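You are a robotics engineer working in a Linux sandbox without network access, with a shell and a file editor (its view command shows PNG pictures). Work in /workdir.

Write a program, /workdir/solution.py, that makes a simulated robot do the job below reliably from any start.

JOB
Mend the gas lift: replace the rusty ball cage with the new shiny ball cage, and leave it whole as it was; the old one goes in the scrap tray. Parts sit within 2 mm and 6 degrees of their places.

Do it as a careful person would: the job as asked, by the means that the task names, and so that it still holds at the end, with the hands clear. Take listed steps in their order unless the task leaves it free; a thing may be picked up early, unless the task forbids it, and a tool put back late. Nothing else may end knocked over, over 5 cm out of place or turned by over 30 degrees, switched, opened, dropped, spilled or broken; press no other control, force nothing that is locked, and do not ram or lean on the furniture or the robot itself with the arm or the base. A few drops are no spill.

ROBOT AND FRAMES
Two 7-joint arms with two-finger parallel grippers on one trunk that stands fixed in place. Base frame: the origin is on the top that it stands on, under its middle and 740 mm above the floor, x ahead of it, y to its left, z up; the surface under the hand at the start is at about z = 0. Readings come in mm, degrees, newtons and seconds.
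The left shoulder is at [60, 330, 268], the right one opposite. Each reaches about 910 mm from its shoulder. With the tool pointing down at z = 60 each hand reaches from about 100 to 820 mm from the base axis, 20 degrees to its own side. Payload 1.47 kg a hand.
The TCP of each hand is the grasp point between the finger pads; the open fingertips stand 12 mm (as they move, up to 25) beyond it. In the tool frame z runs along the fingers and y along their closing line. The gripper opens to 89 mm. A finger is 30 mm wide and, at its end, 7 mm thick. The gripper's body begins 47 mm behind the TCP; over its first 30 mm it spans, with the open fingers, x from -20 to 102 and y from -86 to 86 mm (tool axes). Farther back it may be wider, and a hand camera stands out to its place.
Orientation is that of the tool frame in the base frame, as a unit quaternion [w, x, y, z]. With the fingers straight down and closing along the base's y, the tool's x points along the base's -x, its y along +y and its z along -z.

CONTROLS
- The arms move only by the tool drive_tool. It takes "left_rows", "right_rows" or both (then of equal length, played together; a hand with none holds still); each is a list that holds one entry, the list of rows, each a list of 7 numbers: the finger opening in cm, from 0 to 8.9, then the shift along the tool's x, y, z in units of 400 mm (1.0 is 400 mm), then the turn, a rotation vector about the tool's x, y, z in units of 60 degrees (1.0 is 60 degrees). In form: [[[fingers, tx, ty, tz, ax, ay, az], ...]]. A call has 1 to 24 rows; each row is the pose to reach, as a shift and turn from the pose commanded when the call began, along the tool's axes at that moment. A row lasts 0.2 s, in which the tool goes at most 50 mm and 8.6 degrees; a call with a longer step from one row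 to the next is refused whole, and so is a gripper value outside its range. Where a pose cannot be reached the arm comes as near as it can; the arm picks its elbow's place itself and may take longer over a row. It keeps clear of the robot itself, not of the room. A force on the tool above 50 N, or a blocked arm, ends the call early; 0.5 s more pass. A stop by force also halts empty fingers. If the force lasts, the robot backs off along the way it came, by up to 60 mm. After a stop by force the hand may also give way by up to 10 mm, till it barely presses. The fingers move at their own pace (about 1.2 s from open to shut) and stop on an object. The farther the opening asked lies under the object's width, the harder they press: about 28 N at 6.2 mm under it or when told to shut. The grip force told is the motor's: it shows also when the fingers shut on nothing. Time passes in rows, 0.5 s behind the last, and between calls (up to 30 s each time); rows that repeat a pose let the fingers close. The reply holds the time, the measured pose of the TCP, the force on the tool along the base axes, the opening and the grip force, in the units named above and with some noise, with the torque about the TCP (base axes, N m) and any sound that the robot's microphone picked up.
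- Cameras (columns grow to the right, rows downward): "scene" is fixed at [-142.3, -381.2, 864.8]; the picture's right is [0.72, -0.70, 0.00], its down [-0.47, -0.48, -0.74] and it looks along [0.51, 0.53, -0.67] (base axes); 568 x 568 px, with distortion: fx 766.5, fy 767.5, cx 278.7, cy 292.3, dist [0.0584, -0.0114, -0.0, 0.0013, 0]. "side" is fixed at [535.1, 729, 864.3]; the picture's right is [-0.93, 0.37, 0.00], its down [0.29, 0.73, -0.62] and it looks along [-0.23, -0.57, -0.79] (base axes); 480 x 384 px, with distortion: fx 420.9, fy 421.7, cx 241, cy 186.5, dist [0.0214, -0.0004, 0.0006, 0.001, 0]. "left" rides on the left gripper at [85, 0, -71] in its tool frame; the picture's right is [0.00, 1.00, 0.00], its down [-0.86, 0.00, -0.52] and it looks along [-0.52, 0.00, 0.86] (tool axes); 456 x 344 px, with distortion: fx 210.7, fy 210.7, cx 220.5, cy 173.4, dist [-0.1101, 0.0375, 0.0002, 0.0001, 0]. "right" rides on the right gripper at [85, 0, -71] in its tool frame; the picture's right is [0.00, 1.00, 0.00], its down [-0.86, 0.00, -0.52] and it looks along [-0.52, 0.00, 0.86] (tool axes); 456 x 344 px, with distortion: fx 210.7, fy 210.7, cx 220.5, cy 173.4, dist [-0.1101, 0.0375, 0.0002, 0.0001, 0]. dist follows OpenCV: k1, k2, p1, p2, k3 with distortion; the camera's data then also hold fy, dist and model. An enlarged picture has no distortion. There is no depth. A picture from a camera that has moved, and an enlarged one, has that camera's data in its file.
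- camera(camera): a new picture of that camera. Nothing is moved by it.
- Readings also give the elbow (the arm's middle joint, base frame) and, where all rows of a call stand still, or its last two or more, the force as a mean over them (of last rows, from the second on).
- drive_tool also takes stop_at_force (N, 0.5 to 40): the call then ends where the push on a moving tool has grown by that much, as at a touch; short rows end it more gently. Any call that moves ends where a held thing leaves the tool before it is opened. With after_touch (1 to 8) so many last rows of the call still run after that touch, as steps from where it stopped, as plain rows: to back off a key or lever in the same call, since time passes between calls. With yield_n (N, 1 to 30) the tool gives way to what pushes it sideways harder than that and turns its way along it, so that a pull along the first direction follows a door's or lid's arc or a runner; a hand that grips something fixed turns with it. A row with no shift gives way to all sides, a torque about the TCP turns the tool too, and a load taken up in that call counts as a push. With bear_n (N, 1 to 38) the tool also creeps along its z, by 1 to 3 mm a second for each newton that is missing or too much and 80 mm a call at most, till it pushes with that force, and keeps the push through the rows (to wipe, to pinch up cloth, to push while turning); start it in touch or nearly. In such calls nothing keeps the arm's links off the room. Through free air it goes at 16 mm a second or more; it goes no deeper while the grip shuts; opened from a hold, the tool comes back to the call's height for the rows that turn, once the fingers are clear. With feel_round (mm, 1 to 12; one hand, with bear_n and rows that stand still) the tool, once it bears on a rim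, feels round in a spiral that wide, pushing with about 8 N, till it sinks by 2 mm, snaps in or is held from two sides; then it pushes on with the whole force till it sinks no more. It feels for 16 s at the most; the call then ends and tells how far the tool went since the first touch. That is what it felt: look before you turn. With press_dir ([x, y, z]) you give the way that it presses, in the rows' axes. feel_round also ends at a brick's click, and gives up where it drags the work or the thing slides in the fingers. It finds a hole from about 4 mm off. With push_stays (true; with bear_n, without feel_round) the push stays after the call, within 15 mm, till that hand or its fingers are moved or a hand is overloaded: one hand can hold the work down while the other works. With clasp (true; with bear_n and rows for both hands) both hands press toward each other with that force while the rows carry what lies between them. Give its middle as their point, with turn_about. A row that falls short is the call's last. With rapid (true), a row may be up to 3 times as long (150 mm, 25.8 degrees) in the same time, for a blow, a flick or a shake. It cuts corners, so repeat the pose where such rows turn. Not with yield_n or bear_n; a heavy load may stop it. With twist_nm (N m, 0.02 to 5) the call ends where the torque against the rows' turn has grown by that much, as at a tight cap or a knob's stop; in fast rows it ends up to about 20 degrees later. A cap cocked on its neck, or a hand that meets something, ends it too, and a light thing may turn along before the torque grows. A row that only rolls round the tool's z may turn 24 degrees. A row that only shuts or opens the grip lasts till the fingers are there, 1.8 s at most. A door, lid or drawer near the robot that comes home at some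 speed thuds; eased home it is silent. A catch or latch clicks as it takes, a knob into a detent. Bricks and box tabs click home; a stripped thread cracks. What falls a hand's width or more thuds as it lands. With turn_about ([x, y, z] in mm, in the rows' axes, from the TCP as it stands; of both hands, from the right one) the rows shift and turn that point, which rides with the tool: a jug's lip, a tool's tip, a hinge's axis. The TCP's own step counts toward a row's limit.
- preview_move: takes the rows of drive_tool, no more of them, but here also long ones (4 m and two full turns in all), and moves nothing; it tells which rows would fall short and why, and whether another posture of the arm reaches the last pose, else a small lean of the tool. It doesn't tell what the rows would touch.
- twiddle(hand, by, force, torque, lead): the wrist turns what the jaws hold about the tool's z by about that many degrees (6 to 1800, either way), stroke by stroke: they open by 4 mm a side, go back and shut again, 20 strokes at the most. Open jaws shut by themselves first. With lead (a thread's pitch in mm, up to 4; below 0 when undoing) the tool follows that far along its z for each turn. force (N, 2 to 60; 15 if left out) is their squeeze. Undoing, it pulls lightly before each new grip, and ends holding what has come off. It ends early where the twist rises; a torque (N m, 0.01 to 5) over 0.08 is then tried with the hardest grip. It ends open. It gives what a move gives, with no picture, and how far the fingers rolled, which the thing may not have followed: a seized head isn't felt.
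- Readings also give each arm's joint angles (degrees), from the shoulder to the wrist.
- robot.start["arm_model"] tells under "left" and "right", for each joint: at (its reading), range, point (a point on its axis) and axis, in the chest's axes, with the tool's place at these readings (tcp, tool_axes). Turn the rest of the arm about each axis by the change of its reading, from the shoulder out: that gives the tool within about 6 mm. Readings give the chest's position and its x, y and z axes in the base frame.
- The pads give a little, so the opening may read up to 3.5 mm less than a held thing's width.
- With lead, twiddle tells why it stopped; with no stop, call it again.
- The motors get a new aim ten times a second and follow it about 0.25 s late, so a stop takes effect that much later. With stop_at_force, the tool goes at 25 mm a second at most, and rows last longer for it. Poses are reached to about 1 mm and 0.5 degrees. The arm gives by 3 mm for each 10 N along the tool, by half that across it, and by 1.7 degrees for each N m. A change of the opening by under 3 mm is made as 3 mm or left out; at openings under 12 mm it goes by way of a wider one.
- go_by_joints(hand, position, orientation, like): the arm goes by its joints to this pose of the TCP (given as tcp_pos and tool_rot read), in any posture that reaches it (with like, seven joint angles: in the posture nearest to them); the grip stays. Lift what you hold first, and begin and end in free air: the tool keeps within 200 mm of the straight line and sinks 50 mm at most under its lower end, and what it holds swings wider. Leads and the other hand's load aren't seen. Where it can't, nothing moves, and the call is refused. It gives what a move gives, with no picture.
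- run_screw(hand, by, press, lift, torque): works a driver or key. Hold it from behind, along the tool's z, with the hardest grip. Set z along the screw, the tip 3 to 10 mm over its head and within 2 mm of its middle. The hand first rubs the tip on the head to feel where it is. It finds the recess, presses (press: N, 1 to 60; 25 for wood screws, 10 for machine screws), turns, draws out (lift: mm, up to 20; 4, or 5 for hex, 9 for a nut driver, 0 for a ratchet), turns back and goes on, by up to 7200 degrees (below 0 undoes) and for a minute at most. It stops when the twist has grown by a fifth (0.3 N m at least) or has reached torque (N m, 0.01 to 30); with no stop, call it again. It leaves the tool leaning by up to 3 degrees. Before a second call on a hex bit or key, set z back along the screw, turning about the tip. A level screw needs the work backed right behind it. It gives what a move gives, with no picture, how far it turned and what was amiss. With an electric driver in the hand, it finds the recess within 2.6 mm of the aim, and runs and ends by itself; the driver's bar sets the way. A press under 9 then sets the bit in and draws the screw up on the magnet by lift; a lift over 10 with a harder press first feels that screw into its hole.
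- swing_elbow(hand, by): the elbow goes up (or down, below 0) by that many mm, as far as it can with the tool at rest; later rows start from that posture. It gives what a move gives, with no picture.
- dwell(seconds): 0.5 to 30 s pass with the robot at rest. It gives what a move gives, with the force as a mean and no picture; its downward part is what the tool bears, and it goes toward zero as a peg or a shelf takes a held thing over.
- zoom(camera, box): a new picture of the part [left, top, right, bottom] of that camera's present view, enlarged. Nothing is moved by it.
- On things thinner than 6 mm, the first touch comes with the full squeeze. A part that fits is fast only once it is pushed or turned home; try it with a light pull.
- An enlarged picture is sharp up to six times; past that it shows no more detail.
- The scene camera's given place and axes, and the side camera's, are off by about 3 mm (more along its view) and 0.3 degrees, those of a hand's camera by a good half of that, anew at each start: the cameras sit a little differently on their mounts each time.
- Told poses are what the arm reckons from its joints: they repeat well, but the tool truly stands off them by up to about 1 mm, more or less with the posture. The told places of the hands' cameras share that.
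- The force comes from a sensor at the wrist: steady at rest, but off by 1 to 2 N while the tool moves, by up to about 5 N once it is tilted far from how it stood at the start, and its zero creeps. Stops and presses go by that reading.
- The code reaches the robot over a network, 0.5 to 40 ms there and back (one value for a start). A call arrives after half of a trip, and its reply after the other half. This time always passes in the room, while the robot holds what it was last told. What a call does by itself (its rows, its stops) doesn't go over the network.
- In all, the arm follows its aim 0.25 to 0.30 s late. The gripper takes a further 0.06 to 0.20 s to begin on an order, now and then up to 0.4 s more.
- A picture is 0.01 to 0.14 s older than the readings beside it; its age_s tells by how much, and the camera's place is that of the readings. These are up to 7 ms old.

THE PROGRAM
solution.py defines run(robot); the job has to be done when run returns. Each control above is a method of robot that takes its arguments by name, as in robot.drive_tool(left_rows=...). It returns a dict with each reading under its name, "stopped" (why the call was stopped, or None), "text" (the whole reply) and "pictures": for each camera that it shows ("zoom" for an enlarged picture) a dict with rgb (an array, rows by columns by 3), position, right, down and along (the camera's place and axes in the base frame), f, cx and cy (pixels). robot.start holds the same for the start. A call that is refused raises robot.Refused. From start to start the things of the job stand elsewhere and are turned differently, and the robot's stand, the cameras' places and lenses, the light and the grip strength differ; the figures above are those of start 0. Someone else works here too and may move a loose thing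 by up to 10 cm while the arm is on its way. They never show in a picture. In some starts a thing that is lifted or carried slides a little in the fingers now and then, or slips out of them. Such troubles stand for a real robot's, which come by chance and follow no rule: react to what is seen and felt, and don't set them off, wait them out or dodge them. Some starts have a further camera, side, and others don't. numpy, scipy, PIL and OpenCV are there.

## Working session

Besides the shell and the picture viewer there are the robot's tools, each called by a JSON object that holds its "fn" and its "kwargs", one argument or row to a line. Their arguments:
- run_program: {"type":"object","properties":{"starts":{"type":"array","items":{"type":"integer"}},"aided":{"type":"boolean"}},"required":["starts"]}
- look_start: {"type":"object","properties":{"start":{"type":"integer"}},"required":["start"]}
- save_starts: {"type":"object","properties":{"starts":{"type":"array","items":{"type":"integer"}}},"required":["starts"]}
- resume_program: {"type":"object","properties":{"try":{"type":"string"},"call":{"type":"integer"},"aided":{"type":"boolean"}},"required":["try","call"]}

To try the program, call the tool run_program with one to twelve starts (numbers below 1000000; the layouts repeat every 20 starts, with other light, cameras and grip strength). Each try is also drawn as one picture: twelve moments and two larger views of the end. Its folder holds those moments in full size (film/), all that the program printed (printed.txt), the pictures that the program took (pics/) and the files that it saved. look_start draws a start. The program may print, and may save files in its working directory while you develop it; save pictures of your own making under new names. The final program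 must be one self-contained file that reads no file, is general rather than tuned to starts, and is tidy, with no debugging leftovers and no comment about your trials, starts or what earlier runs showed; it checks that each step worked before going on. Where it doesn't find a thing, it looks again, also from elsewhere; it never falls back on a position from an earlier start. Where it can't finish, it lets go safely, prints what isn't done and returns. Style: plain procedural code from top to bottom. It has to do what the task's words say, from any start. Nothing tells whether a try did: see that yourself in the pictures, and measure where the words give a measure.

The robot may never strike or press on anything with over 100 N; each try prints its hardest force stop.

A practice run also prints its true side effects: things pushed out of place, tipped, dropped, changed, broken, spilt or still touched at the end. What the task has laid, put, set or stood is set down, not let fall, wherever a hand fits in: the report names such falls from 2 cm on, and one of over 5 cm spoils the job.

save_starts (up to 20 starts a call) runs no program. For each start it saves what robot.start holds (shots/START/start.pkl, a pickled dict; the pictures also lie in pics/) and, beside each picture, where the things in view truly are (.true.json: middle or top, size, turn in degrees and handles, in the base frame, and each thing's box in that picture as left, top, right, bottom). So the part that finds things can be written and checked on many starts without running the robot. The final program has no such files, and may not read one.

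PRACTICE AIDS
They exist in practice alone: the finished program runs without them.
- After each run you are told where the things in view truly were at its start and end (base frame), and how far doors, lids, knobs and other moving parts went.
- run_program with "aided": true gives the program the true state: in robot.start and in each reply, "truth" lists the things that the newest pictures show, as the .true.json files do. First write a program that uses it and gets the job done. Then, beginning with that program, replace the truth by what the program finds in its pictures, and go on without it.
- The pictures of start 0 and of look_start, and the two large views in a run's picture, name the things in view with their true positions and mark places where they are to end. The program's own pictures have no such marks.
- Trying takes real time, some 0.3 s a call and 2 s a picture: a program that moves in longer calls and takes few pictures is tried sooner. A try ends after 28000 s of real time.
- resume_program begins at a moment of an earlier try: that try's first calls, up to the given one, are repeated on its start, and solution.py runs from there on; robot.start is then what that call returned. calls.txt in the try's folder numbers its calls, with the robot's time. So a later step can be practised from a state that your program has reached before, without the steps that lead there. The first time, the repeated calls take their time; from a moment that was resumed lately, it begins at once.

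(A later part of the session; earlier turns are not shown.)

```bash
cd /workdir; cat src/30_job.py
```

```text
# ---------------------------------------------------------------- finding parts

def yaws_near(yaw):
    return sorted(np.arange(yaw % 15 - 180, 180, 15), key=lambda trial: abs((trial - yaw + 180) % 360 - 180))


def grip_opening(part, axis):
    return 2 * part.radius + (16 if span_of(part, axis) else 6 if part is WASHER else 10)


def grip_point(part, place):
    """Where the TCP goes to take an upright part from above."""
    depth = st.cage_depth if part in (RUSTY, SHINY) and on_rod(place) else part.depth
    return place + (fingertip(2 * part.radius) - depth) * UP


def leaning_grips(part, place, axis):
    """Slanted poses round a tall part; for a fallen one, those first that let the hand stand it up."""
    heading = np.degrees(np.arctan2(axis[1], axis[0]))
    if abs(axis[2]) > 0.9:
        turns = [down(yaw, pitch) for pitch in (-30, 55, 0) for yaw in yaws_near(-90)]
    else:
        turns = [down(heading, 50), down(heading + 180, -30), down(heading), down(heading + 180)]
    poses = []
    for rot in turns:
        point = place - axis * min(part.height / 2, 28) - 8 * rot[:, 2]
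        lowest = (point + hand_points(2 * part.radius) @ rot.T)[:, 2].min()
        poses.append((point + max(0, body_points(part, place, axis)[:, 2].min() + 1 - lowest) * UP, rot))
    return poses


def room_for(part, place, axis):
    """The map without a part, and with what it lies on no higher than its underside."""
    height = heights(without=part)
    body = body_points(part, place, axis)
    middle, bottom = body.mean(0), body[:, 2].min()
    if height[cell_of(middle)] > bottom + 4:
        under = (norm(GRID - middle[:2], axis=-1) < 45) & (height == height[cell_of(middle)])
        height[under] = bottom
    return height


def grip_pose(part, place, axis, yaw):
    """The pose, near a yaw, in which the hand fits round a part; None if there is none."""
    if on_rod(place):
        return grip_point(part, place), down(st.yaw)
    poses = [(grip_point(part, place) + aside * down(trial)[:, 0], down(trial))
             for aside in (0, 5, -5) for trial in yaws_near(yaw) if axis[2] > 0.9]
    if part.height > 10:
        poses += leaning_grips(part, place, axis)
    return best_pose(poses, grip_opening(part, axis), room_for(part, place, axis))


def hover(part, place, axis, reach, aside):
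    """Look at a place from close by, with the hand turned as it would be to grip there."""
    span = span_of(part, axis)
    middle = place - axis * span / 2
    if not st.held:
        st.opening = grip_opening(part, axis)
    grip = grip_pose(part, place, axis, st.yaw + aside)
    facing = np.degrees(np.arctan2(-axis[1], -axis[0])) if span else st.yaw + aside
    turns = [down(yaw_of(grip[1]))] if grip else [down(yaw) for yaw in yaws_near(facing)]
    point = middle + (45 + 3 * reach + 0.7 * span + 12 * bool(st.held)) * UP
    height, points = ndimage.maximum_filter(heights(), 3), carried_points()
    poses = [(point + span / 2 * rot[:, 0], rot) for rot in turns]
    poses = [(at + max(0, overlaps(height, at + points @ rot.T).max() + 8) * UP, rot) for at, rot in poses]

    def drawback(pose):
        sight = np.linspace(pose[0] + pose[1] @ st.lens["position"], middle, 40)[:-8]
        return overlaps(ndimage.maximum_filter(height, 9), sight).max() > 0, pose[0][2]

    pose = poses[0] if grip else best_pose(sorted(poses, key=drawback), st.opening, height)
    if pose is None:
        return None
    fly(*pose)
    return look(middle, 2 * part.radius + span + 3 * reach + 10)


def inspect(part, place, axis=UP, reach=5, aside=0):
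    """Measure a part that should be near a place, looking from an angle aside; None if it is not there."""
    for _ in range(3):
        pic = hover(part, place, axis, reach, aside)
        if pic is None:
            return None
        ground = np.r_[(place - axis * part.height / 2)[:2], body_points(part, place, axis)[:, 2].min()]
        found = recognise(pic, part, ground, reach, (0,) if reach <= 5 else (-12, -6, 0, 6, 12))
        if not found.good:
            return None
        if reach <= 5 and norm(found.place - place) < 4:
            break
        place, axis, reach = found.place, found.axis, 5
    return found


def sightings(pic, before, part):
    """What looks like the part in a picture from above, the best match first."""
    size = max(part.radius, part.height / 2)
    plane = level(min(part.height / 2, part.radius))
    new = changes(pic, before, plane)
    score = ring_share(new, 0, size) - ring_share(new, size + 6, size + 14)
    score *= 1 + ring_share(shows(pic, plane, part.colour), 0, size)
    look_alikes = [other.place[:2] for other in PARTS if other.place is not None and other.height < 10]
    for other in look_alikes:
        score[norm(GRID - other, axis=-1) < 10] = 0
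    fits = []
    for ground in peaks(score * (st.fixed < 120), 0.15, st.table, 15 + size):
        zoomed = look(ground + plane[0, 0, 2] * UP, 2.5 * size + 50)
        found = recognise(zoomed, part, ground, 10 + size / 4, (0, 15, 30))
        taken = any(norm(other - found.place[:2]) < 10 for other in look_alikes)
        if not taken and (found.good or (part.height < 10 and found.sharp > 0.75)):
            fits.append(found)
            if found.good and found.sharp > 0.85:
                break
    return sorted(fits, key=lambda found: -found.sharp - found.good)


def search(part):
    """Look the whole table over for a part."""
    for pic, before in surveys():
        for guess in sightings(pic, before, part):
            found = inspect(part, guess.place, guess.axis, 15)
            if found:
                return found
    st.robot.camera(camera='scene')  # DEV
    raise Failed(f"the {part.name} was not found within reach")


def locate(part):
    """Find a part: where it was left, else near there, else anywhere on the table."""
    place, part.place, found = part.place, None, None
    try:
        if place is not None:
            found = (inspect(part, place, part.axis) or inspect(part, place, part.axis, 15)
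                     or inspect(part, place, part.axis, 15, -135))
        found = found or search(part)
        place, part.axis = found.place, found.axis
    finally:
        part.place = place


def lies_at(part, place):
    """See whether a part is upright at a place."""
    found = inspect(part, place)
    log('   PUT', part.name, place, found and found.place)  # DEV
    part.place, part.axis = (found.place, found.axis) if found else (place, UP)
    return bool(found) and found.axis[2] > 0.9 and abs(found.place[2] - place[2]) < 2.5


# ---------------------------------------------------------------- holding parts

def held_place():
    tcp, rot = tool_pose()
    return tcp + rot @ st.hang


def standing_pitch():
    """The hand's pitch at which the held part would be upright."""
    return np.degrees(np.arctan2(st.hang_axis[0], -st.hang_axis[2]))


def check_hold():
    """Measure how the part sits in the fingers; False if it is not made out.

    A part slides more readily than it tilts, so a tilted outline has to match clearly better.
    """
    part, (tcp, rot) = st.held, tool_pose()
    guess, axis, hinge = held_place(), rot @ st.hang_axis, rot[:, 1]
    pic = look(guess - axis * part.height / 4, 2 * part.radius + 25 + 0.7 * part.height)
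    found = fit(pic, part, guess, 5, [axis], (-5, 0, 5), [hinge])
    if found.sharp < 0.7 or norm(found.place - guess) > 4:
        leaning = [Rotation.from_rotvec(hinge * tilt, degrees=True).apply(axis)
                   for tilt in sorted(range(-42, 43, 7), key=abs)]
        fits = [fit(pic, part, guess + sunk * rot[:, 2], reach, axes, (0,), [hinge], pivot=0.25)
                for reach, axes in ((5, [axis]), (12, leaning)) for sunk in np.arange(-6, part.depth + 1, 6)]
        fits = [one for one in fits if abs((one.place - tcp) @ hinge) < 3]
        found = max([found] + fits, key=lambda one: one.sharp - 0.15 * (one.axis @ axis < 0.998))
    if found.good:
        log('   hang', part.name, st.hang, '->', rot.T @ (found.place - tcp), 'axis', rot.T @ found.axis)  # DEV
        st.hang, st.hang_axis = rot.T @ (found.place - tcp), rot.T @ found.axis
        if not st.bias[1]:
            st.bias[1], st.hang[1] = -st.hang[1], 0
            st.lift = st.lift + st.bias[1] * hinge
    return found.good


def let_go():
    """Open the fingers and draw the hand straight up."""
    part, width = st.held, st.reading["right_finger_gap"]
    if part:
        part.fell, place = not holds(part), held_place()
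        if part.fell:
            place[2] = heights()[cell_of(place)] + part.height
        part.place = seat(part) if on_rod(place) else place
        part.axis, part.spin = UP, part.spin + yaw_of(st.rot)
    st.held = None
    set_fingers(min(width + 10, 89))
    move_z(st.aim[2] + 40, step=20)


def drag_clear(part):
    """Draw a part out of a tight place with the tips of the shut fingers."""
    body, height = body_points(part, part.place, part.axis), room_for(part, part.place, part.axis)
    top = np.r_[body.mean(0)[:2], body[:, 2].max()]
    away = top[:2] - GRID
    distance = norm(away, axis=-1)
    crowd = np.clip(height - body[:, 2].min() - 3, 0, 100) * (distance < 130) / (distance + 15) ** 4
    way = np.r_[np.tensordot(crowd, away, 2) + 1e-6 * ((350, -50) - top[:2]), 0]
    way /= norm(way)
    poses = [(top + shift * way - down(yaw, pitch) @ (-15 * np.sign(pitch), 0, fingertip(0)), down(yaw, pitch))
             for pitch in (0, 25, -25, 45) for shift in (0, 7) for yaw in yaws_near(st.yaw)]
    pose = best_pose(poses, 0, height)
    if pose is None:
        raise Failed(f"the hand cannot get at the {part.name}")
    point, rot = pose
    st.opening = 0
    fly(point + 35 * UP, rot)
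    if lower(point[2] - 8, soft=12) and st.aim[2] < point[2] + part.radius / 2:
        move(st.aim + 30 * way, step=1.5, stop_at_force=14, bear_n=4, press_dir=(-UP @ rot).tolist())
        log('   DRAG', part.name, part.place, part.axis, 'from', point, 'to', st.aim)  # DEV
        part.place = part.place + (st.aim - point) * (1, 1, 0)
    move_z(st.aim[2] + 30)


def grip(part):
    """Shut the fingers on the part under the hand."""
    pose = grip_pose(part, part.place, part.axis, yaw_of(st.rot))
    if pose is None:
        drag_clear(part)
        raise Again(f"the {part.name} lay in a tight place")
    point, rot = pose
    depth = part.place[2] + fingertip(2 * part.radius) - point[2] if part.axis[2] > 0.9 else 2 * part.radius
    set_fingers(grip_opening(part, part.axis))
    fly(point + (depth + 6 if on_rod(point) else max(depth + 6, 32)) * UP, rot)
    if not lower(point[2]):
        trim(point, (1, 1, 0.45))
    elif tool_pose()[0][2] > point[2] + (depth - 1 if part.height < 10 else 5):
        move_z(st.aim[2] + 30)
        if not on_rod(point):
            drag_clear(part)
        raise Again(f"the fingers met something above the {part.name}")
    elif part.height < 4:
        move_z(st.aim[2] - 1)
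    set_fingers(0)
    if not holds(part):
        if part in (RUSTY, SHINY) and on_rod(point):
            st.cage_depth += 0.7 if st.reading["right_finger_gap"] < 2 * part.radius else -0.7
        raise Again(f"the fingers missed the {part.name}")
    tcp, rot = tool_pose()
    st.held, st.hang, st.hang_axis = part, rot.T @ (part.place - tcp), rot.T @ part.axis
    part.place = None
    part.spin -= yaw_of(rot)


def take(part):
    """Grip a part and lift it clear, alone."""
    grip(part)
    start, from_rod = st.aim[2], on_rod(st.aim)
    stuck = move_z(start + 24, step=5, stop_at_force=35 if part is CAP else 15)
    below = RUSTY if part is RACE else LOWER_RACE
    if not stuck and from_rod and part in (RACE, RUSTY) and below.place is not None and on_rod(below.place):
        stuck = fit(look(below.place, 45), below, below.place, 2).sharp < 0.5
    if stuck:
        move_z(start + 1, step=5)
        let_go()
        raise Again(f"the {part.name} did not come free")
    if from_rod:
        move_z(st.aim[2] + max(0, st.lift[2] + ROD_TIP + 25 + part.height - held_place()[2]), step=15)
    check_hold()


# ---------------------------------------------------------------- putting parts

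def resting_point(ground, rot):
    """Where the TCP is when the held part, or a finger beside it, meets a surface at a point."""
    middle = rot @ (st.hang - st.hang_axis * st.held.height / 2)
    return ground - np.r_[middle[:2], (carried_points() @ rot.T)[:, 2].min()]


def release_pitch(part):
    """The hand's pitch in which the part will stand when let go, or at least lie flat."""
    stand = standing_pitch()
    lowest, slack = (-45, 10) if part is TUBE else (-32, 22)
    if abs(stand) < 3:
        return 0.0
    if not lowest - slack < stand < 55 + slack:
        stand -= 90 * np.sign(stand)
    return np.clip(stand, lowest, 55)


def set_down(part, ground):
    """Put the held part on the surface at a point, by touch; where its top should be then."""
    place, pitch = ground + part.height * UP, release_pitch(part)
    yaw = -90 if abs(pitch) > 15 or abs(standing_pitch()) > 15 else -part.spin if part is TUBE else st.yaw
    poses = [(resting_point(ground, down(trial, pitch)), down(trial, pitch)) for trial in yaws_near(yaw)]
    pose = best_pose(poses, grip_opening(part, UP), room_for(part, place, UP))
    if pose is None:
        raise Again(f"the hand does not fit where the {part.name} is to go")
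    fly(pose[0] + 30 * UP, pose[1])
    check_hold()
    rot = down(yaw_of(pose[1]), release_pitch(part))
    point = resting_point(ground, rot)
    move(point + 12 * UP, rot, stop_at_force=8)
    if not lower(point[2] - 20, soft=25):
        raise Again(f"the {part.name} found nothing to stand on")
    let_go()
    return place


def parking_spot(part):
    """Bare table near the lift where a part is in nobody's way; by choice a spot not yet used."""
    height = heights()
    room = ndimage.distance_transform_edt(height == 0) * CELL
    good = room > part.radius + (80 if span_of(part, -st.hang_axis) else 22)
    good &= (GRID[..., 0] > 150) & (GRID[..., 1] < 230)
    good &= (norm(GRID - RIGHT_SHOULDER, axis=-1) > 290) & (norm(GRID - LEFT_SHOULDER, axis=-1) > 220)
    spots = GRID[::5, ::5][good[::5, ::5]]
    cost = norm(spots - st.lift[:2], axis=1)
    for other in [st.lift, st.tray.middle] + [p.place for p in PARTS if p.place is not None]:
        cost += 5000 * np.maximum(0, 1 - norm((spots - other[:2]) / ((150, 115) if part is TUBE else 90), axis=1))
    for tried in st.spots:
        cost += 100 * (norm(spots - tried, axis=1) < 30)
    poses = [(grip_point(part, np.r_[spot, part.height]), down(st.yaw)) for spot in spots[np.argsort(cost)]]
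    pose = best_pose(poses, 2 * part.radius + 10, ndimage.maximum_filter(height, 9))
    if pose is None:
        raise Failed(f"there is no room for the {part.name}")
    st.spots.append(pose[0][:2])
    return np.r_[pose[0][:2], st.table]


def park(part):
    """Set the held part aside; a thin one is easier to take up again from the top of the cap."""
    if part.height < 4 and CAP.place is not None and not on_rod(CAP.place) and lies_at(CAP, CAP.place):
        return set_down(part, CAP.place)
    return set_down(part, parking_spot(part))


def tray_spot():
    """A point on the tray's floor where the hand has room, and the hand's turn there."""
    for aside in ((0, 0), (0, 15), (0, -15), (30, 0), (-30, 0)):
        spot = np.r_[st.tray.middle, st.table + 4] + turn("z", st.tray.yaw)[:, :2] @ aside
        pose = grip_pose(RUSTY, spot + RUSTY.height * UP, UP, st.yaw)
        if pose:
            return spot, pose[1]
    raise Failed("the hand does not get into the scrap tray")


def follow_tray():
    """See where the tray is now: from above where it was, else from the first viewpoints."""
    for _ in range(4):
        spot, rot = tray_spot()
        fly(spot + 150 * UP, rot)
        tray = find_tray(look()) or next(filter(None, (find_tray(pic) for pic, _ in surveys())), None)
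        if not tray:
            raise Failed("the scrap tray is gone")
        moved, st.tray = norm(tray.middle - st.tray.middle), tray
        if moved < 15:
            break


def scrap(part):
    """Lay the held part in the tray."""
    follow_tray()
    return set_down(part, tray_spot()[0])


def washer_offset():
    """How far the washer lies off the middle of the held tube; inf if it is not seen lying flat."""
    top = held_place() + WASHER.seat * UP
    washer = fit(look(top, 75), WASHER, top, 12, level_known=True)
    log('   washer off', washer.place - top, 'spin', TUBE.spin + st.yaw)  # DEV
    return norm(washer.place - top) if washer.good else np.inf


def start_tube(goal):
    """Slide the tube on until the rod shows in the washer; a washer that is in its way is set aside."""
    if abs((TUBE.spin + st.yaw + 180) % 360 - 180) > 5:
        raise Again("the tube is turned")
    above, offset = st.aim[2], washer_offset()
    if offset == np.inf or offset < 1.4 and (not slide_on(TUBE, goal + 14) or washer_offset() < 2):
        return
    move_z(above + 20, step=5)
    TUBE.place = park(TUBE)
    locate(TUBE)
    WASHER.place = TUBE.place + WASHER.seat * UP
    attempt(bring, WASHER, park)
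    raise Again("the washer had shifted on the tube")


def slide_on(part, goal):
    """Go down the rod with the held part; True if it gets to its seat or the fingers rest below it."""
    ledge = seat(TUBE if part is WASHER else LOWER_RACE)[2]
    rest = goal if part is TUBE else max(goal, ledge + fingertip(2 * part.radius))
    for stall in range(5):
        if not lower(goal - 2, force=6, soft=8) or st.aim[2] < rest + 2:
            return True
        if stall == 2:
            if st.aim[2] > goal + 38:
                break
            drive([np.zeros(6)] * 3, bear_n=8, feel_round=3)
    return False


def push_home():
    """Press the cap until it snaps on."""
    for _ in range(10):
        if "snap" in st.heard or st.reading["right_contact_force"][2] > 28:
            break
        move_z(st.aim[2] - 2, step=1)
    move_z(tool_pose()[0][2], step=3)
    if "snap" not in st.heard:
        raise Again("the cap did not snap on")


def thread(part):
    """Bring the held part down over the rod to its seat."""
    rot, st.heard = down(st.yaw), ""
    entry = st.lift + (ROD_TIP + part.height) * UP
    for _ in range(3):
        fly(entry + 22 * UP - rot @ st.hang, rot)
        if not check_hold() or abs(standing_pitch()) > 3:
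            raise Again(f"the {part.name} sits askew in the fingers")
        point, goal = entry + 3 * UP - rot @ st.hang, (seat(part) - rot @ st.hang)[2]
        move(point, rot)
        trim(point, (0.7, 0.7, 2))
        if part is TUBE:
            start_tube(goal)
        if slide_on(part, goal):
            if part is CAP:
                push_home()
            let_go()
            return seat(part)
    raise Again(f"the {part.name} does not go on the rod")


# ---------------------------------------------------------------- the job

def attempt(step, *args):
    """Make a step, and make it anew, with an empty hand, when something goes amiss."""
    for _ in range(14):
        try:
            if st.held:
                part = st.held
                lies_at(part, park(part))
            return step(*args)
        except Again as trouble:
            print(f"Once more: {trouble}.")
            log('AGAIN', trouble)  # DEV
            if not (st.held and holds(st.held)):
                let_go()
    raise Failed("it went amiss too often")


def prepare():
    """Learn the lie of the table, and make sure of the new cage before anything comes off."""
    go_by_joints("left", LEFT_REST, down(60), LEFT_ASIDE)
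    go_by_joints("right", [*VIEWPOINTS[0], VIEW_HEIGHT], down(0, 25), RIGHT_READY)
    explore()
    measure_lift()
    locate(SHINY)


def bring(part, put):
    """Take a part from wherever it is, put it, and see that it is there."""
    locate(part)
    take(part)
    if abs(standing_pitch()) > 15:
        raise Again(f"the {part.name} has to be stood up first")
    if not lies_at(part, put(part)):
        raise Again(f"the {part.name} is not where it was put")


def mount(part):
    """See that a part is in its seat, and bring it there if it is not."""
    expected = not part.fell and (part.place is None or on_rod(part.place))
    if not (expected and lies_at(part, seat(part))):
        bring(part, thread)


def finish():
    """See that the rusty cage is still in the tray, and take the hand away."""
    follow_tray()
    locate(RUSTY)
    if tray_margin(RUSTY.place) < RUSTY.radius:
        bring(RUSTY, scrap)
    survey(st.views[0][0])


def give_up():
    """Leave nothing in the hand, and let nothing fall."""
    try:
        if st.held:
            park(st.held)
    except (Failed, Again, st.robot.Refused):
        st.held = None
        lower(fingertip(0), force=5)
    let_go()


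STEPS = [
    ("finding the parts", prepare),
    ("taking off the cap", bring, CAP, park),
    ("taking off the tube", bring, TUBE, park),
    ("taking off the upper race", bring, RACE, park),
    ("scrapping the rusty cage", bring, RUSTY, scrap),
    *((f"seating the {part.name}", mount, part) for part in (LOWER_RACE, SHINY, RACE, TUBE, WASHER, CAP)),
    ("the last look", finish),
]


def run(robot):
    st.robot, st.reading = robot, robot.start
    st.aim, st.rot = tool_pose()
    lens = robot.start["pictures"]["right"]
    st.lens = dict(lens, position=st.rot.T @ (lens["position"] - st.aim))
    st.lens.update({axis: st.rot.T @ lens[axis] for axis in ("right", "down", "along")})
    st.opening, st.held, st.heard, st.spots, st.cage_depth = 89.0, None, "", [], 3.8
    st.bias, st.balance = np.zeros(3), np.ones(3)
    st.lift, st.tray, st.far, st.fixed = None, None, 500.0, np.full(GRID.shape[:2], 270.0)
    for part in PARTS:
        part.place, part.axis, part.spin, part.fell = None, UP, 0.0, False
    for n, (_, step, *args) in enumerate(STEPS):
        try:
            attempt(step, *args)
        except (Failed, robot.Refused) as trouble:
            print(f"Stopped: {trouble}. Not done: {', '.join(words for words, *_ in STEPS[n:])}.")
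            log('FAILED', trouble)  # DEV
            give_up()
            return
    print("Done.")
```

```bash
cd /workdir; for s in 183 187 191 196; do echo "== $s"; grep -E "DRAG|INJECT|AGAIN|FAILED|FETCHED|STOP" runs/043_start$s/log.txt | cut -c1-220 | head -40; done; cat dev/x7.py
```

```text
== 183
#29 [27.0] attempt>prepare>measure_lift>lower>move_z>drive r p=[374.2, -1.5, 193.1] ypr=[-7.7  0.1 -0.2] F=[-0.1, -0.4, 0.6] g=40.0/0.1 J=[  32   -1   14  124    0   57 -126] STOP stopped in row 10 (right hand): the forc
#54 [55.4] attempt>bring>park>set_down>lower>move_z>drive r p=[458.0, 51.6, 26.7] ypr=[-7.2 -0.1  0.1] F=[0.4, 0.1, 0.2] g=19.5/28.3 J=[  32   32   12  109  -10   40 -122] STOP stopped in row 8 (right hand): the force on
#79 [84.5] attempt>bring>park>set_down>lower>move_z>drive r p=[320.3, 110.7, 116.8] ypr=[-7.7 -0.1  0.1] F=[0.4, -0.3, -3.0] g=49.3/26.8 J=[  36   17   25  116  -10   48 -106] STOP stopped in row 7 (right hand): the forc
#107 [112.2] attempt>bring>park>set_down>lower>move_z>drive r p=[458.7, 51.2, 38.1] ypr=[-7.7  0.1 -0.1] F=[0.0, -0.2, 0.4] g=25.6/28.5 J=[  28   32   18  108  -14   42 -119] STOP stopped in row 10 (right hand): the forc
INJECT drop rusty cage [  7.18 -53.55 230.  ]
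FAILED the hand cannot get at the rusty cage
== 187
#29 [27.2] attempt>prepare>measure_lift>lower>move_z>drive r p=[377.1, 49.7, 193.9] ypr=[-7.8  0.1 -0.1] F=[-0.3, -0.5, 0.8] g=39.6/0.0 J=[  34    7   17  115   -2   59 -120] STOP stopped in row 10 (right hand): the forc
#54 [55.8] attempt>bring>park>set_down>lower>move_z>drive r p=[349.5, 150.8, 26.6] ypr=[-7.5 -0.2  0. ] F=[-0.1, -0.2, 0.9] g=19.6/27.6 J=[  42   35   18  106  -16   41 -103] STOP stopped in row 7 (right hand): the force
#79 [84.9] attempt>bring>park>set_down>lower>move_z>drive r p=[500.1, -20.1, 118.1] ypr=[-7.3  0.   0. ] F=[-0.1, -0.3, -2.0] g=49.6/27.8 J=[  23   21   13  110   -6   50 -133] STOP stopped in row 6 (right hand): the for
#109 [115.2] attempt>bring>park>set_down>lower>move_z>drive r p=[349.8, 150.4, 36.1] ypr=[-7.3  0.   0. ] F=[0.2, 0.0, 0.8] g=24.8/27.7 J=[  41   34   20  106  -16   43 -103] STOP stopped in row 13 (right hand): the forc
INJECT drop rusty cage [ -4.05 -50.77 230.  ]
#161 [169.2] attempt>bring>take>grip>drag_clear>lower>move_z>drive r p=[383.7, -38.1, 33.9] ypr=[-37.6  45.1   0. ] F=[0.2, -0.7, 0.8] g=0.0/21.8 J=[  15   29   10  118   39   63 -145] STOP stopped in row 5 (right hand):
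   DRAG rusty cage [378.82 -26.85   4.75] [0. 0. 1.] from [384.06 -37.93  32.68] to [383.2 -67.3  33.8]
AGAIN the rusty cage lay in a tight place
#178 [190.3] attempt>bring>take>grip>drag_clear>lower>move_z>drive r p=[377.2, -51.2, 34.4] ypr=[-37.7  25.   -0.2] F=[0.3, 0.0, 0.7] g=0.0/22.5 J=[  22   18   10  130   29   45 -134] STOP stopped in row 3 (right hand): 
   DRAG rusty cage [379.95 -52.07   4.8 ] [0. 0. 1.] from [377.37 -50.1   33.35] to [361.2 -74.4  34.4]
AGAIN the rusty cage lay in a tight place
#189 [205.6] attempt>bring>take>grip>drag_clear>lower>move_z>drive r p=[353.1, -78.1, 34.3] ypr=[-22.6  25.1  -0.2] F=[0.5, -0.4, 0.8] g=0.0/23.0 J=[  20   16   12  133   22   49 -143] STOP stopped in row 3 (right hand):
   DRAG rusty cage [363.51 -75.27   4.99] [0. 0. 1.] from [354.31 -77.27  33.53] to [335.9 -91.8  36.4]
AGAIN the rusty cage lay in a tight place
AGAIN the hand was held up on its way
AGAIN the hand was held up on its way
AGAIN the hand was held up on its way
AGAIN the hand was held up on its way
AGAIN the hand was held up on its way
AGAIN the hand was held up on its way
AGAIN the hand was held up on its way
AGAIN the hand was held up on its way
AGAIN the hand was held up on its way
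AGAIN the hand was held up on its way
AGAIN the hand was held up on its way
FAILED it went amiss too often
== 191
#29 [27.8] attempt>prepare>measure_lift>lower>move_z>drive r p=[328.6, 99.9, 193.5] ypr=[-7.5  0.3 -0.1] F=[0.0, -0.4, 0.7] g=39.6/0.1 J=[  37   10   22  112   -4   60 -112] STOP stopped in row 6 (right hand): the force 
#54 [57.1] attempt>bring>park>set_down>lower>move_z>drive r p=[420.0, 150.1, 26.3] ypr=[-7.5 -0.1  0.1] F=[0.1, -0.3, 0.6] g=19.6/22.8 J=[  38   41   18   95  -16   46 -109] STOP stopped in row 8 (right hand): the force 
#79 [87.3] attempt>bring>park>set_down>lower>move_z>drive r p=[269.0, 210.5, 118.0] ypr=[-7.5 -0.1  0.1] F=[-0.1, -0.2, -2.2] g=49.6/23.3 J=[ 46  30  27  98 -16  55 -93] STOP stopped in row 7 (right hand): the force on t
#107 [115.6] attempt>bring>park>set_down>lower>move_z>drive r p=[419.5, 150.4, 38.4] ypr=[-7.5 -0.  -0.2] F=[0.0, -0.5, 0.5] g=25.5/23.3 J=[  36   40   21   95  -18   48 -108] STOP stopped in row 10 (right hand): the for
INJECT drop rusty cage [ 44.35 -28.84 230.  ]
#165 [189.9] attempt>bring>take>grip>drag_clear>lower>move_z>drive r p=[378.0, 22.9, 32.9] ypr=[37.3 -0.   0.4] F=[-0.1, -0.9, 1.0] g=0.0/18.5 J=[  37   20   11  128   -6   33 -165] STOP stopped in row 10 (right hand): t
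   DRAG rusty cage [374.37  27.95   8.43] [ 0.02 -0.36  0.93] from [378.58  23.28  37.17] to [397.   -0.5  24.3]
AGAIN the rusty cage lay in a tight place
#197 [233.2] attempt>bring>take>grip>drag_clear>lower>move_z>drive r p=[379.3, 21.7, 30.3] ypr=[22.7  0.1 -0.3] F=[0.0, -0.6, 0.7] g=0.0/18.6 J=[  51   20   -3  127    2   32 -156] STOP stopped in row 3 (right hand): the
   DRAG rusty cage [375.29  27.46   4.52] [0. 0. 1.] from [379.57  21.92  29.02] to [397.5  -0.9  30.2]
AGAIN the rusty cage lay in a tight place
#209 [248.3] attempt>bring>take>grip>lower>move_z>drive r p=[393.2, 3.3, 25.0] ypr=[-7.5  0.1 -0.4] F=[-0.2, -0.7, 0.4] g=34.0/0.1 J=[  51   21   -6  128    4   32 -130] STOP stopped in row 3 (right hand): the force on t
#220 [258.6] attempt>bring>park>set_down>lower>move_z>drive r p=[399.7, 19.7, 25.4] ypr=[-7.6 -0.2  0. ] F=[0.2, -0.5, 0.5] g=23.7/22.6 J=[  51   23   -5  125    3   32 -129] STOP stopped in row 6 (right hand): the force
FETCHED rusty cage
INJECT drop upper race [ 47.83 -29.94 230.  ]
#301 [352.0] attempt>bring>take>grip>drag_clear>lower>move_z>drive r p=[416.7, 63.7, 27.0] ypr=[-97.7   0.1  -0.4] F=[-0.4, -0.5, 1.1] g=0.0/19.1 J=[ 66  30 -19 114  16  39 -46] STOP stopped in row 5 (right hand): the fo
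   DRAG upper race [409.37  66.32   1.96] [0. 0. 1.] from [416.05  64.23  26.46] to [444.4  54.5  26.6]
AGAIN the upper race lay in a tight place
#320 [377.0] attempt>bring>take>grip>lower>move_z>drive r p=[436.3, 64.3, 24.5] ypr=[22.6 -0.2 -0. ] F=[-0.2, -0.7, 1.2] g=35.9/0.1 J=[  52   31   -6  111    4   38 -159] STOP stopped in row 5 (right hand): the force on 
#335 [392.8] attempt>bring>park>set_down>lower>move_z>drive r p=[420.0, 150.3, 42.5] ypr=[-7.6  0.1 -0.1] F=[-0.5, -0.4, 0.9] g=25.5/23.0 J=[  59   38   -7   95    6   47 -123] STOP stopped in row 8 (right hand): the for
FETCHED upper race
#350 [406.9] attempt>take>grip>lower>move_z>drive r p=[400.3, 19.1, 24.9] ypr=[-7.1  0.   0. ] F=[-0.4, -0.3, 0.7] g=32.6/0.1 J=[  54   23   -8  125    6   33 -131] STOP stopped in row 4 (right hand): the force on the to
INJECT drop rusty cage [-17.88  48.2  230.  ]
FAILED the hand cannot get at the rusty cage
== 196
#29 [29.8] attempt>prepare>measure_lift>lower>move_z>drive r p=[323.2, 153.3, 193.7] ypr=[-7.5  0.   0.1] F=[-0.2, -0.3, 0.7] g=40.0/0.5 J=[  40   18   24  101   -8   62 -106] STOP stopped in row 14 (right hand): the for
#54 [59.7] attempt>bring>park>set_down>lower>move_z>drive r p=[340.1, 50.4, 26.2] ypr=[-7.5  0.   0.2] F=[0.3, 0.3, 0.3] g=19.7/24.1 J=[  33   22   20  128  -14   32 -109] STOP stopped in row 7 (right hand): the force on
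AGAIN the hand was held up on its way
#83 [94.0] attempt>park>set_down>lower>move_z>drive r p=[168.1, 129.5, 118.3] ypr=[-7.6  0.2 -0.2] F=[0.2, 0.2, -2.2] g=49.7/23.7 J=[ 48  10  29 125  -7  46 -91] STOP stopped in row 9 (right hand): the force on the tool 
AGAIN the hand was held up on its way
#112 [125.2] attempt>park>set_down>lower>move_z>drive r p=[169.5, 129.7, 117.3] ypr=[-7.5  0.1  0.2] F=[0.3, 0.3, -2.3] g=49.7/23.7 J=[ 42  11  36 126  -9  46 -90] STOP stopped in row 7 (right hand): the force on the too
#137 [152.6] attempt>bring>park>set_down>lower>move_z>drive r p=[462.4, -138.5, 117.8] ypr=[-7.3 -0.3 -0.3] F=[0.2, 0.3, -2.3] g=49.7/23.1 J=[  16    4    9  131   -2   44 -146] STOP stopped in row 8 (right hand): the fo
#167 [185.0] attempt>bring>park>set_down>lower>move_z>drive r p=[338.6, 50.4, 38.0] ypr=[-7.5  0.1  0.1] F=[0.3, 0.6, 0.0] g=25.7/24.2 J=[  31   20   22  128  -13   34 -109] STOP stopped in row 10 (right hand): the force
AGAIN the rusty cage did not come free
AGAIN the rusty cage did not come free
INJECT drop rusty cage [-48.66  33.82 230.  ]
FAILED the rusty cage was not found within reach

# experiment: let thin parts fall beside the rod, again and again, and fetch them back
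_rng = []
def _drop(part):
    if not _rng: _rng.append(np.random.default_rng(int(st.robot.start['pictures']['right']['rgb'].sum())))
    locate(part); take(part)
    poses = []
    for _ in range(80):
        a = _rng[0].uniform(0, 6.28)
        xy = st.lift[:2] + np.array([np.cos(a) * 45, np.sin(a) * 56]) * _rng[0].uniform(0.9, 1.25)
        poses += [(np.r_[xy, z], down(yaw)) for z in (62,) for yaw in yaws_near(st.yaw)]
    pose = best_pose(poses, 2 * part.radius + 10, heights())
    if pose is None:
        poses = [(np.r_[p[:2], 230], r) for p, r in poses]
        pose = best_pose(poses, 2 * part.radius + 10, heights())
    fly(*pose)
    log('INJECT drop', part.name, pose[0] - st.lift * (1, 1, 0))
    st.held = None
    set_fingers(2 * part.radius + 10)
    st.held = part
    let_go()
def _fetch(part):
    bring(part, park)
    log('FETCHED', part.name)
STEPS[3:] = [("race", bring, RACE, park)] + [s for p in (RUSTY, RACE) * 3 for s in (("drop", _drop, p), ("fetch", _fetch, p))]
```

```bash
cd /workdir; cat src/20_see.py
```

```text
# ---------------------------------------------------------------- seeing

def project(pic, points):
    seen = (points - pic["position"]) @ np.array([pic["right"], pic["down"], pic["along"]]).T
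    xy = seen[..., :2] / np.maximum(seen[..., 2:], 1)
    if "dist" in pic:
        r2 = (xy ** 2).sum(-1, keepdims=True)
        xy = xy * (1 + pic["dist"][0] * r2 + pic["dist"][1] * r2 ** 2)
    return xy * pic["f"] + [pic["cx"], pic["cy"]]


def sample(image, pixels):
    pixels = np.clip(pixels, -1e4, 1e4).astype(np.float32)
    return cv2.remap(image, pixels, None, cv2.INTER_LINEAR)


def look(point=None, width=0.0):
    """A picture of the hand camera: all of its view, or a patch so wide round a point."""
    tcp, rot = tool_pose()
    if point is None:
        pic = st.robot.camera(camera="right")["pictures"]["right"]
    else:
        view = dict(st.lens, position=tcp + rot @ st.lens["position"])
        view.update({axis: rot @ st.lens[axis] for axis in ("right", "down", "along")})
        size = np.array(view["rgb"].shape[1::-1])
        half = size / 2 * np.clip(width * view["f"] / norm(point - view["position"]) / size[1], 1 / 6, 1)
        middle = np.clip(project(view, point), half, size - half)
        box = np.rint(np.r_[middle - half, middle + half]).astype(int).tolist()
        pic = st.robot.zoom(camera="right", box=box)["pictures"]["zoom"]
    return dict(pic, position=pic["position"] + rot @ st.bias)


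def shows(pic, points, colour):
    """Which points of a 2-D array of points have a colour in a picture."""
    rgb = sample(pic["rgb"], project(pic, points)).astype(np.float32) / 255
    balanced = np.where(rgb > 0.96, 1, np.minimum(rgb * st.balance, 1))
    hsv = cv2.cvtColor(balanced.astype(np.float32), cv2.COLOR_RGB2HSV)
    hsv[..., 0] = (hsv[..., 0] + 60) % 360 - 60

    def inside(name):
        low, high = np.transpose(COLOURS[name])
        return ((hsv >= low) & (hsv <= high)).all(-1) & rgb.any(-1)

    if colour == "pale":
        return inside("pale") & ~inside("green") | inside("glare") & (hsv[..., 2] > 0.95)
    return inside("brass") | inside("glare") if colour == "brass" else inside(colour)


def changes(pic, before, points):
    """How much each point has changed, from 0 to 1, since an earlier picture from the same place."""
    now, then = (sample(one["rgb"], project(one, points)).astype(np.float32) for one in (pic, before))
    seen = ndimage.binary_erosion(now.any(-1) & then.any(-1), iterations=3)
    now *= np.median((then[seen] + 1) / (now[seen] + 1), axis=0)
    near = np.ones((5, 5), np.uint8)
    beyond = np.maximum(now - cv2.dilate(then, near), cv2.erode(then, near) - now).max(-1)
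    return np.clip((beyond - 5) / 20, 0, 1) * seen


def level(z):
    return np.dstack([GRID, np.full(GRID.shape[:2], float(z))])


def ring_share(mask, inner, outer):
    """For every cell, the share of a mask in a ring around it."""
    span = np.arange(-np.ceil(outer / CELL), np.ceil(outer / CELL) + 1) * CELL
    distance = np.hypot(span[:, None], span)
    ring = ((distance >= inner) & (distance <= outer)).astype(np.float32)
    return cv2.filter2D(mask.astype(np.float32), -1, ring / ring.sum(), borderType=cv2.BORDER_CONSTANT)


def peaks(score, least, z, apart=25):
    """The places where a score over the table peaks, best first."""
    found, score = [], score.copy()
    while score.max() > least and len(found) < 6:
        xy = GRID[np.unravel_index(score.argmax(), score.shape)]
        found.append(np.r_[xy, z])
        score[norm(GRID - xy, axis=-1) < apart] = 0
    return found


def radials(view, axis, degrees):
    """Directions square to an axis, counted from the side that faces the camera."""
    near = view - axis * (view @ axis)
    near = near / norm(near)
    angle = np.radians(degrees)[:, None]
    return np.cos(angle) * near + np.sin(angle) * np.cross(axis, near)


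def outline(part, view, axis):
    """Points on the edges that a part shows, with the direction of the edge at each."""
    points, tangents = [], []
    for radius, below, arc in part.edges:
        end_shows = view @ axis > 0 if below <= part.height / 2 else view @ axis < -part.height
        if not end_shows:
            arc = 65 * (radius > part.radius - 1)
        out = radials(view, axis, np.linspace(-arc, arc, arc // 3, endpoint=False))
        points.append(radius * out - below * axis)
        tangents.append(np.cross(axis, out))
    aside = norm(np.cross(view, axis))
    if part.height > 10 and aside > 2 * part.radius:
        flank = np.degrees(np.arccos(part.radius / aside))
        for out in radials(view, axis, np.array([-flank, flank])):
            points.append(part.radius * out - np.outer(np.linspace(0.2, 0.9, 15), part.height * axis))
            tangents.append(np.tile(axis, (15, 1)))
    return np.vstack(points), np.vstack(tangents)


def gradients(pic, blur):
    root = np.sqrt(pic["rgb"].astype(np.float32) + 10)
    gx, gy = (blur * ndimage.gaussian_filter(root, (blur, blur, 0), order) for order in ((0, 1, 0), (1, 0, 0)))
    return np.dstack([(gx * gx).sum(2), (gx * gy).sum(2), (gy * gy).sum(2)])


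def contrast(pic, field, part, places, axis):
    """The contrast across and along each outline point, for a part at each of the places."""
    middle = places.mean(0)
    points, tangents = outline(part, pic["position"] - middle, axis)
    u, v = (project(pic, middle + points + 0.1 * tangents) - project(pic, middle + points)).T
    xx, xy, yy = np.moveaxis(sample(field, project(pic, places[:, None] + points)), -1, 0)
    across = np.maximum(xx * v * v - 2 * xy * u * v + yy * u * u, 0) / (u * u + v * v + 1e-12)
    return np.sqrt(across), np.sqrt(np.maximum(xx + yy - across, 0))


def likeness(pic, field, part, places, axis):
    """How strongly edges run along the outline, for each of the places; glitter counts for little."""
    across, along = contrast(pic, field, part, places, axis)
    return np.sqrt(np.maximum(across - along, 0)).mean(1)


def span_of(part, axis):
    """How much of a part's length has to be looked at: none while it stands upright."""
    return part.height * (axis[2] < 0.9)


def fit(pic, part, guess, reach, axes=(UP,), rises=(0,), tilts=(), pivot=0.5, level_known=False):
    """Lay a part's outline on the edges in a picture and tell how well it matches.

    The part is sought up to reach beside the guess, turned to each of the axes about a
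    pivot (a share of its height below its top) and brought nearer the camera by each of
    the rises. Then its place is refined, and its turn about the directions in tilts.
    """
    view = pic["position"] - guess
    pixel = norm(view) / pic["f"]
    stride = max(0.4, 2 * pixel, reach / 20)
    span = np.arange(-reach, reach + stride / 2, stride)
    beside = np.array([(x, y, 0) for x in span for y in span])
    field = gradients(pic, max(2, 0.7 * stride / pixel))
    best = -1
    for trial in axes:
        for rise in rises:
            places = guess + beside + view * rise / view[2] + (trial - axes[0]) * part.height * pivot
            scores = likeness(pic, field, part, places, trial)
            if scores.max() > best:
                best, start, start_axis = scores.max(), places[scores.argmax()], trial

    def pose(p):
        spin = sum((angle * about for angle, about in zip(p[3:], tilts)), np.zeros(3))
        axis = Rotation.from_rotvec(spin / max(part.radius / 2, part.height / 2)).apply(start_axis)
        return start + (p[0], p[1], 0) + (0 if level_known else 3 * p[2] * view / norm(view)), axis

    def misfit(p):
        place, axis = pose(p)
        return -likeness(pic, field, part, place[None], axis)[0]

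    p = np.zeros(3 + len(tilts))
    for blur in (max(2, 0.5 * stride / pixel), 1.2):
        field = gradients(pic, blur)
        simplex = np.vstack([p, p + 0.3 * np.eye(len(p))])
        p = optimize.minimize(misfit, p, method="Nelder-Mead", bounds=[(-6, 6)] * len(p),
                              options=dict(initial_simplex=simplex, xatol=0.02, fatol=1e-4, maxfev=300)).x
    place, axis = pose(p)
    across, along = contrast(pic, field, part, place[None], axis)
    grain = np.sqrt(np.median(field[..., 0] + field[..., 2]))
    sharp = np.sum((across > 2 * along) & (across > 2 * grain)) / max(np.count_nonzero(across), 0.6 * across.size)
    face = np.linspace(*part.face, 3)[:, None, None] * radials(view, axis, np.arange(0, 360, 6))
    coloured = shows(pic, face + place - axis * span_of(part, axis) / 4, part.colour).mean()
    note(pic, part, guess, place, axis, sharp, coloured)  # DEV
    edge_on = part.height < 10 and view @ axis < 0.4 * norm(view)
    return SimpleNamespace(place=place, axis=axis, sharp=sharp * (not edge_on),
                           good=sharp > 0.58 and coloured > 0.35 and not edge_on)


def right_way_round(pic, part, found):
    """Turn a fit end for end if need be: the cap's open end is dark within, the tube's is uneven."""
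    middle = found.place - found.axis * part.height / 2
    view = pic["position"] - middle
    toward = found.axis * np.sign(view @ found.axis)
    radii = np.array([2, 7.5] if part is CAP else range(9, 24, 2))
    rings = middle + toward * part.height / 2 + radii[:, None, None] * radials(view, toward, np.arange(0, 360, 10))
    shades = sample(pic["rgb"], project(pic, rings)).sum(-1)
    dark, bright = np.median(shades, axis=1) if part is CAP else np.percentile(shades, (10, 90))
    log('   mouth', part.name, dark, bright, round(dark / (bright + 1), 2), 'seen', round(view @ toward / norm(view), 2))  # DEV
    found.axis = -toward if dark < (0.8 if part is CAP else 0.72) * bright else toward
    found.place = middle + found.axis * part.height / 2


def recognise(pic, part, ground, reach, rises):
    """Fit a part, resting near a point, in the postures that it can have; the best match."""
    level_ways = radials(np.eye(3)[0], UP, np.arange(0, 360, 6 if part is TUBE else 15))
    postures = [([UP], part.height / 2, [])]
    if part.height < 10:
        view = (pic["position"] - ground) / norm(pic["position"] - ground)
        leaning = [way * np.sin(lean) + UP * np.cos(lean) for lean in (0.45, 0.9, 1.35) for way in level_ways[::2]]
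        postures.append(([axis for axis in leaning if axis @ view > 0.5], part.radius / 2, np.eye(3)[:2]))
    else:
        postures += [(level_ways, part.radius, [UP])] + [([-UP], part.height / 2, [])] * (part is CAP)
    fits = []
    for axes, z, tilts in postures:
        fits.append(fit(pic, part, ground + z * UP + axes[0] * part.height / 2, reach, axes, rises, tilts))
        if on_rod(ground) or (fits[-1].good and fits[-1].sharp > 0.85):
            break
    found = max(fits, key=lambda one: one.sharp + one.good + 0.05 * (one is fits[0]))
    if not on_rod(ground) and (part is CAP or part is TUBE and span_of(part, found.axis)):
        right_way_round(pic, part, found)
    return found


# ---------------------------------------------------------------- the lie of the table

def survey(point):
    """A picture straight down on the table from above a point; None if that is out of reach."""
    rot = down(min(0, bearing(point) - 25), 25)
    st.opening = 0 if st.held else 89
    if not reachable(point, rot):
        return None
    fly(point, rot)
    pic = look()
    return dict(pic, rgb=pic["rgb"][:GRIPPER_ROW])


def surveys():
    """The first pictures of the table, each with a new one from the same place."""
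    for point, before in st.views:
        pic = survey(point)
        if pic:
            yield pic, before


def white_balance(pic):
    """Gains that give the table its own colour in this light."""
    pixels = pic["rgb"][:190, 100:380].reshape(-1, 3) + 1.0
    greenness = pixels[:, 1] / pixels[:, [0, 2]].max(1)
    table = np.median(pixels[greenness > np.percentile(greenness, 50)], axis=0)
    log('   balance', table)  # DEV
    return np.array([0.92, 1, 0.86]) * table[1] / table


def find_tray(pic):
    """The tray's middle and the turn of its long side, if the picture shows all of it."""
    labels, count = ndimage.label(ndimage.binary_opening(shows(pic, level(22), "orange"), iterations=2))
    if count:
        cells = GRID[labels == 1 + np.bincount(labels[labels > 0] - 1).argmax()]
        middle, size, angle = cv2.minAreaRect(cells.astype(np.float32))
        log('   tray', np.round(middle), np.round(size), round(angle))  # DEV
        if np.allclose(sorted(size), (110, 140), atol=18):
            return SimpleNamespace(middle=np.array(middle), yaw=angle + 90 * (size[0] < size[1]))
    return None


def tray_margin(points):
    """How far inside the tray's outer edge the points lie."""
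    local = (points[..., :2] - st.tray.middle) @ turn("z", st.tray.yaw)[:2, :2]
    return np.min((70, 55) - np.abs(local), axis=-1)


def find_lift(pic):
    """The top of the tube, known by the red cap on the white washer on the black tube."""
    top = LIFT_HEIGHT + HEAD.seat
    score = (ring_share(shows(pic, level(top + 15), "red"), 0, 8)
             * ring_share(shows(pic, level(top), "pale"), 11, 16)
             * ring_share(~shows(pic, level(top), "pale"), 19, 24))
    log('   lift score', score.max())  # DEV
    for guess in peaks(score, 0.08, top)[:3]:
        found = fit(look(guess, 90), HEAD, guess, 12, level_known=True)
        if found.good:
            return found.place - HEAD.seat * UP
    return None


def find_spare(views):
    """Where the new cage should be: over the middle of its small wooden block."""
    for pic in views:
        wood = shows(pic, level(12), "wood") & (tray_margin(GRID) < -8)
        wood = ndimage.binary_closing(wood, iterations=6)
        found = peaks(ring_share(wood, 0, 27) - 3 * ring_share(wood, 42, 52), 0.5, SPARE_HEIGHT)
        log('   block', found)  # DEV
        if found:
            return found[0]
    return None


def map_leaflet(bare):
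    """The heights of the leaflet: behind the lift it rises from a straight foot, 420 long."""
    span = np.arange(-250, 251, CELL)
    around = np.stack(np.meshgrid(span, span, indexing="ij"), axis=-1)
    behind = (GRID[..., 0] > st.lift[0] + 50) & (np.abs(GRID[..., 1] - st.lift[1]) < 250)
    best, height = 0.5, np.zeros(bare.shape)
    for yaw in range(-30, 31, 2):
        back, left = np.moveaxis(around @ turn("z", yaw)[:2, :2], -1, 0)
        under = (np.abs(back - 20) < 20) & (np.abs(left) < 210)
        before = (np.abs(back + 10) < 10) & (np.abs(left) < 210)
        beside = (np.abs(back - 20) < 20) & (np.abs(left + 225) < 15)
        kernel = before / before.sum() / 2 + beside / beside.sum() / 2 - under / under.sum()
        score = cv2.filter2D(bare.astype(float), -1, kernel, borderType=cv2.BORDER_REPLICATE) * behind
        if score.max() > best:
            best, foot = score.max(), GRID[np.unravel_index(score.argmax(), score.shape)]
            back, left = np.moveaxis((GRID - foot) @ turn("z", yaw)[:2, :2], -1, 0)
            height = np.clip(2.1 * (back + 6), 0, 275) * (np.abs(left) < 220)
    log('   leaflet', best)  # DEV
    return height


def map_table(views):
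    """The heights of what stays put: bare table, low things, the leaflet, the lift, the wall."""
    bare = np.any([shows(pic, level(0), "green") for pic in views], axis=0)
    bare = ndimage.binary_closing(ndimage.binary_opening(bare), iterations=2) | (tray_margin(GRID) > -12)
    height = np.maximum(np.where(bare, 0.0, 34.0), map_leaflet(bare))
    if SHINY.place is not None:
        from_block = norm(GRID - SHINY.place[:2], axis=-1)
        height[~bare & (from_block < 48)] = 14
        height[from_block < 8] = 38
    from_lift = norm(GRID - st.lift[:2], axis=-1)
    height[from_lift < 42] = 46
    height[from_lift < 28] = LIFT_HEIGHT + CAP.seat
    height[GRID[..., 0] > st.far] = 1000
    return height


def explore():
    """Find the lift, the new cage and the tray, and map the table."""
    st.views, st.lift, st.tray = [], None, None
    for x, y in VIEWPOINTS:
        point = np.array([min(x, st.far - 200), y, VIEW_HEIGHT])
        pic = survey(point)
        if not pic:
            continue
        if not st.views:
            st.balance = white_balance(pic)
        st.views.append((point, pic))
        table_rows = shows(pic, level(0), "green").sum(1) * CELL > 100
        st.far = max(st.far, GRID[table_rows, 0, 0].max(initial=0))
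        st.lift = find_lift(pic) if st.lift is None else st.lift
        st.tray = st.tray or find_tray(pic)
    if st.lift is None or not st.tray:
        raise Again("the lift or the scrap tray was not found")
    views = [pic for _, pic in st.views]
    SHINY.place = find_spare(views)
    st.fixed = map_table(views)
    log('   far', st.far); dump('map', st.fixed)  # DEV


def seat(part):
    return st.lift + part.seat * UP


def on_rod(place):
    return norm(place[:2] - st.lift[:2]) < 8


def working_yaw():
    """The hand's yaw for all work on the rod: it must get there with room to spare."""
    if norm(st.lift[:2] - LEFT_SHOULDER) < 230:
        go_by_joints("left", LEFT_REST, down(60), LEFT_TURNED)
    ends = [st.lift + (-8, 12, -10), st.lift + (-8, 12, 175)]
    for yaw in yaws_near(-7.5):
        if -179 < yaw < bearing(st.lift) - 15 and all(reachable(end, down(yaw)) for end in ends):
            return yaw
    raise Failed("the lift is out of reach")


def measure_lift():
    """Get the lift's axis from close by, and its height by a touch on the tube's top.

    The touch also tells how far the hand camera is off along the tool.
    """
    st.yaw = working_yaw()
    set_fingers(40)
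    fly(seat(HEAD) + 65 * UP, down(st.yaw))
    found = fit(look(seat(HEAD), 70), HEAD, seat(HEAD), 8)
    if not found.good:
        raise Again("the top of the lift does not look as it should")
    head = found.place
    move(head + 35 * UP)
    if not lower(head[2] - HEAD.seat + fingertip(40) - 9, soft=16):
        raise Again("the fingers did not meet the top of the tube")
    st.lift = np.r_[head[:2], tool_pose()[0][2] - fingertip(40)]
    st.bias[2] = head[2] - seat(HEAD)[2]
    st.table = st.lift[2] - LIFT_HEIGHT
    log('   CAL', st.lift, st.bias)  # DEV
    move_z(st.aim[2] + 40)
    for part in (CAP, TUBE, RACE, RUSTY, LOWER_RACE):
        part.place = seat(part)
```

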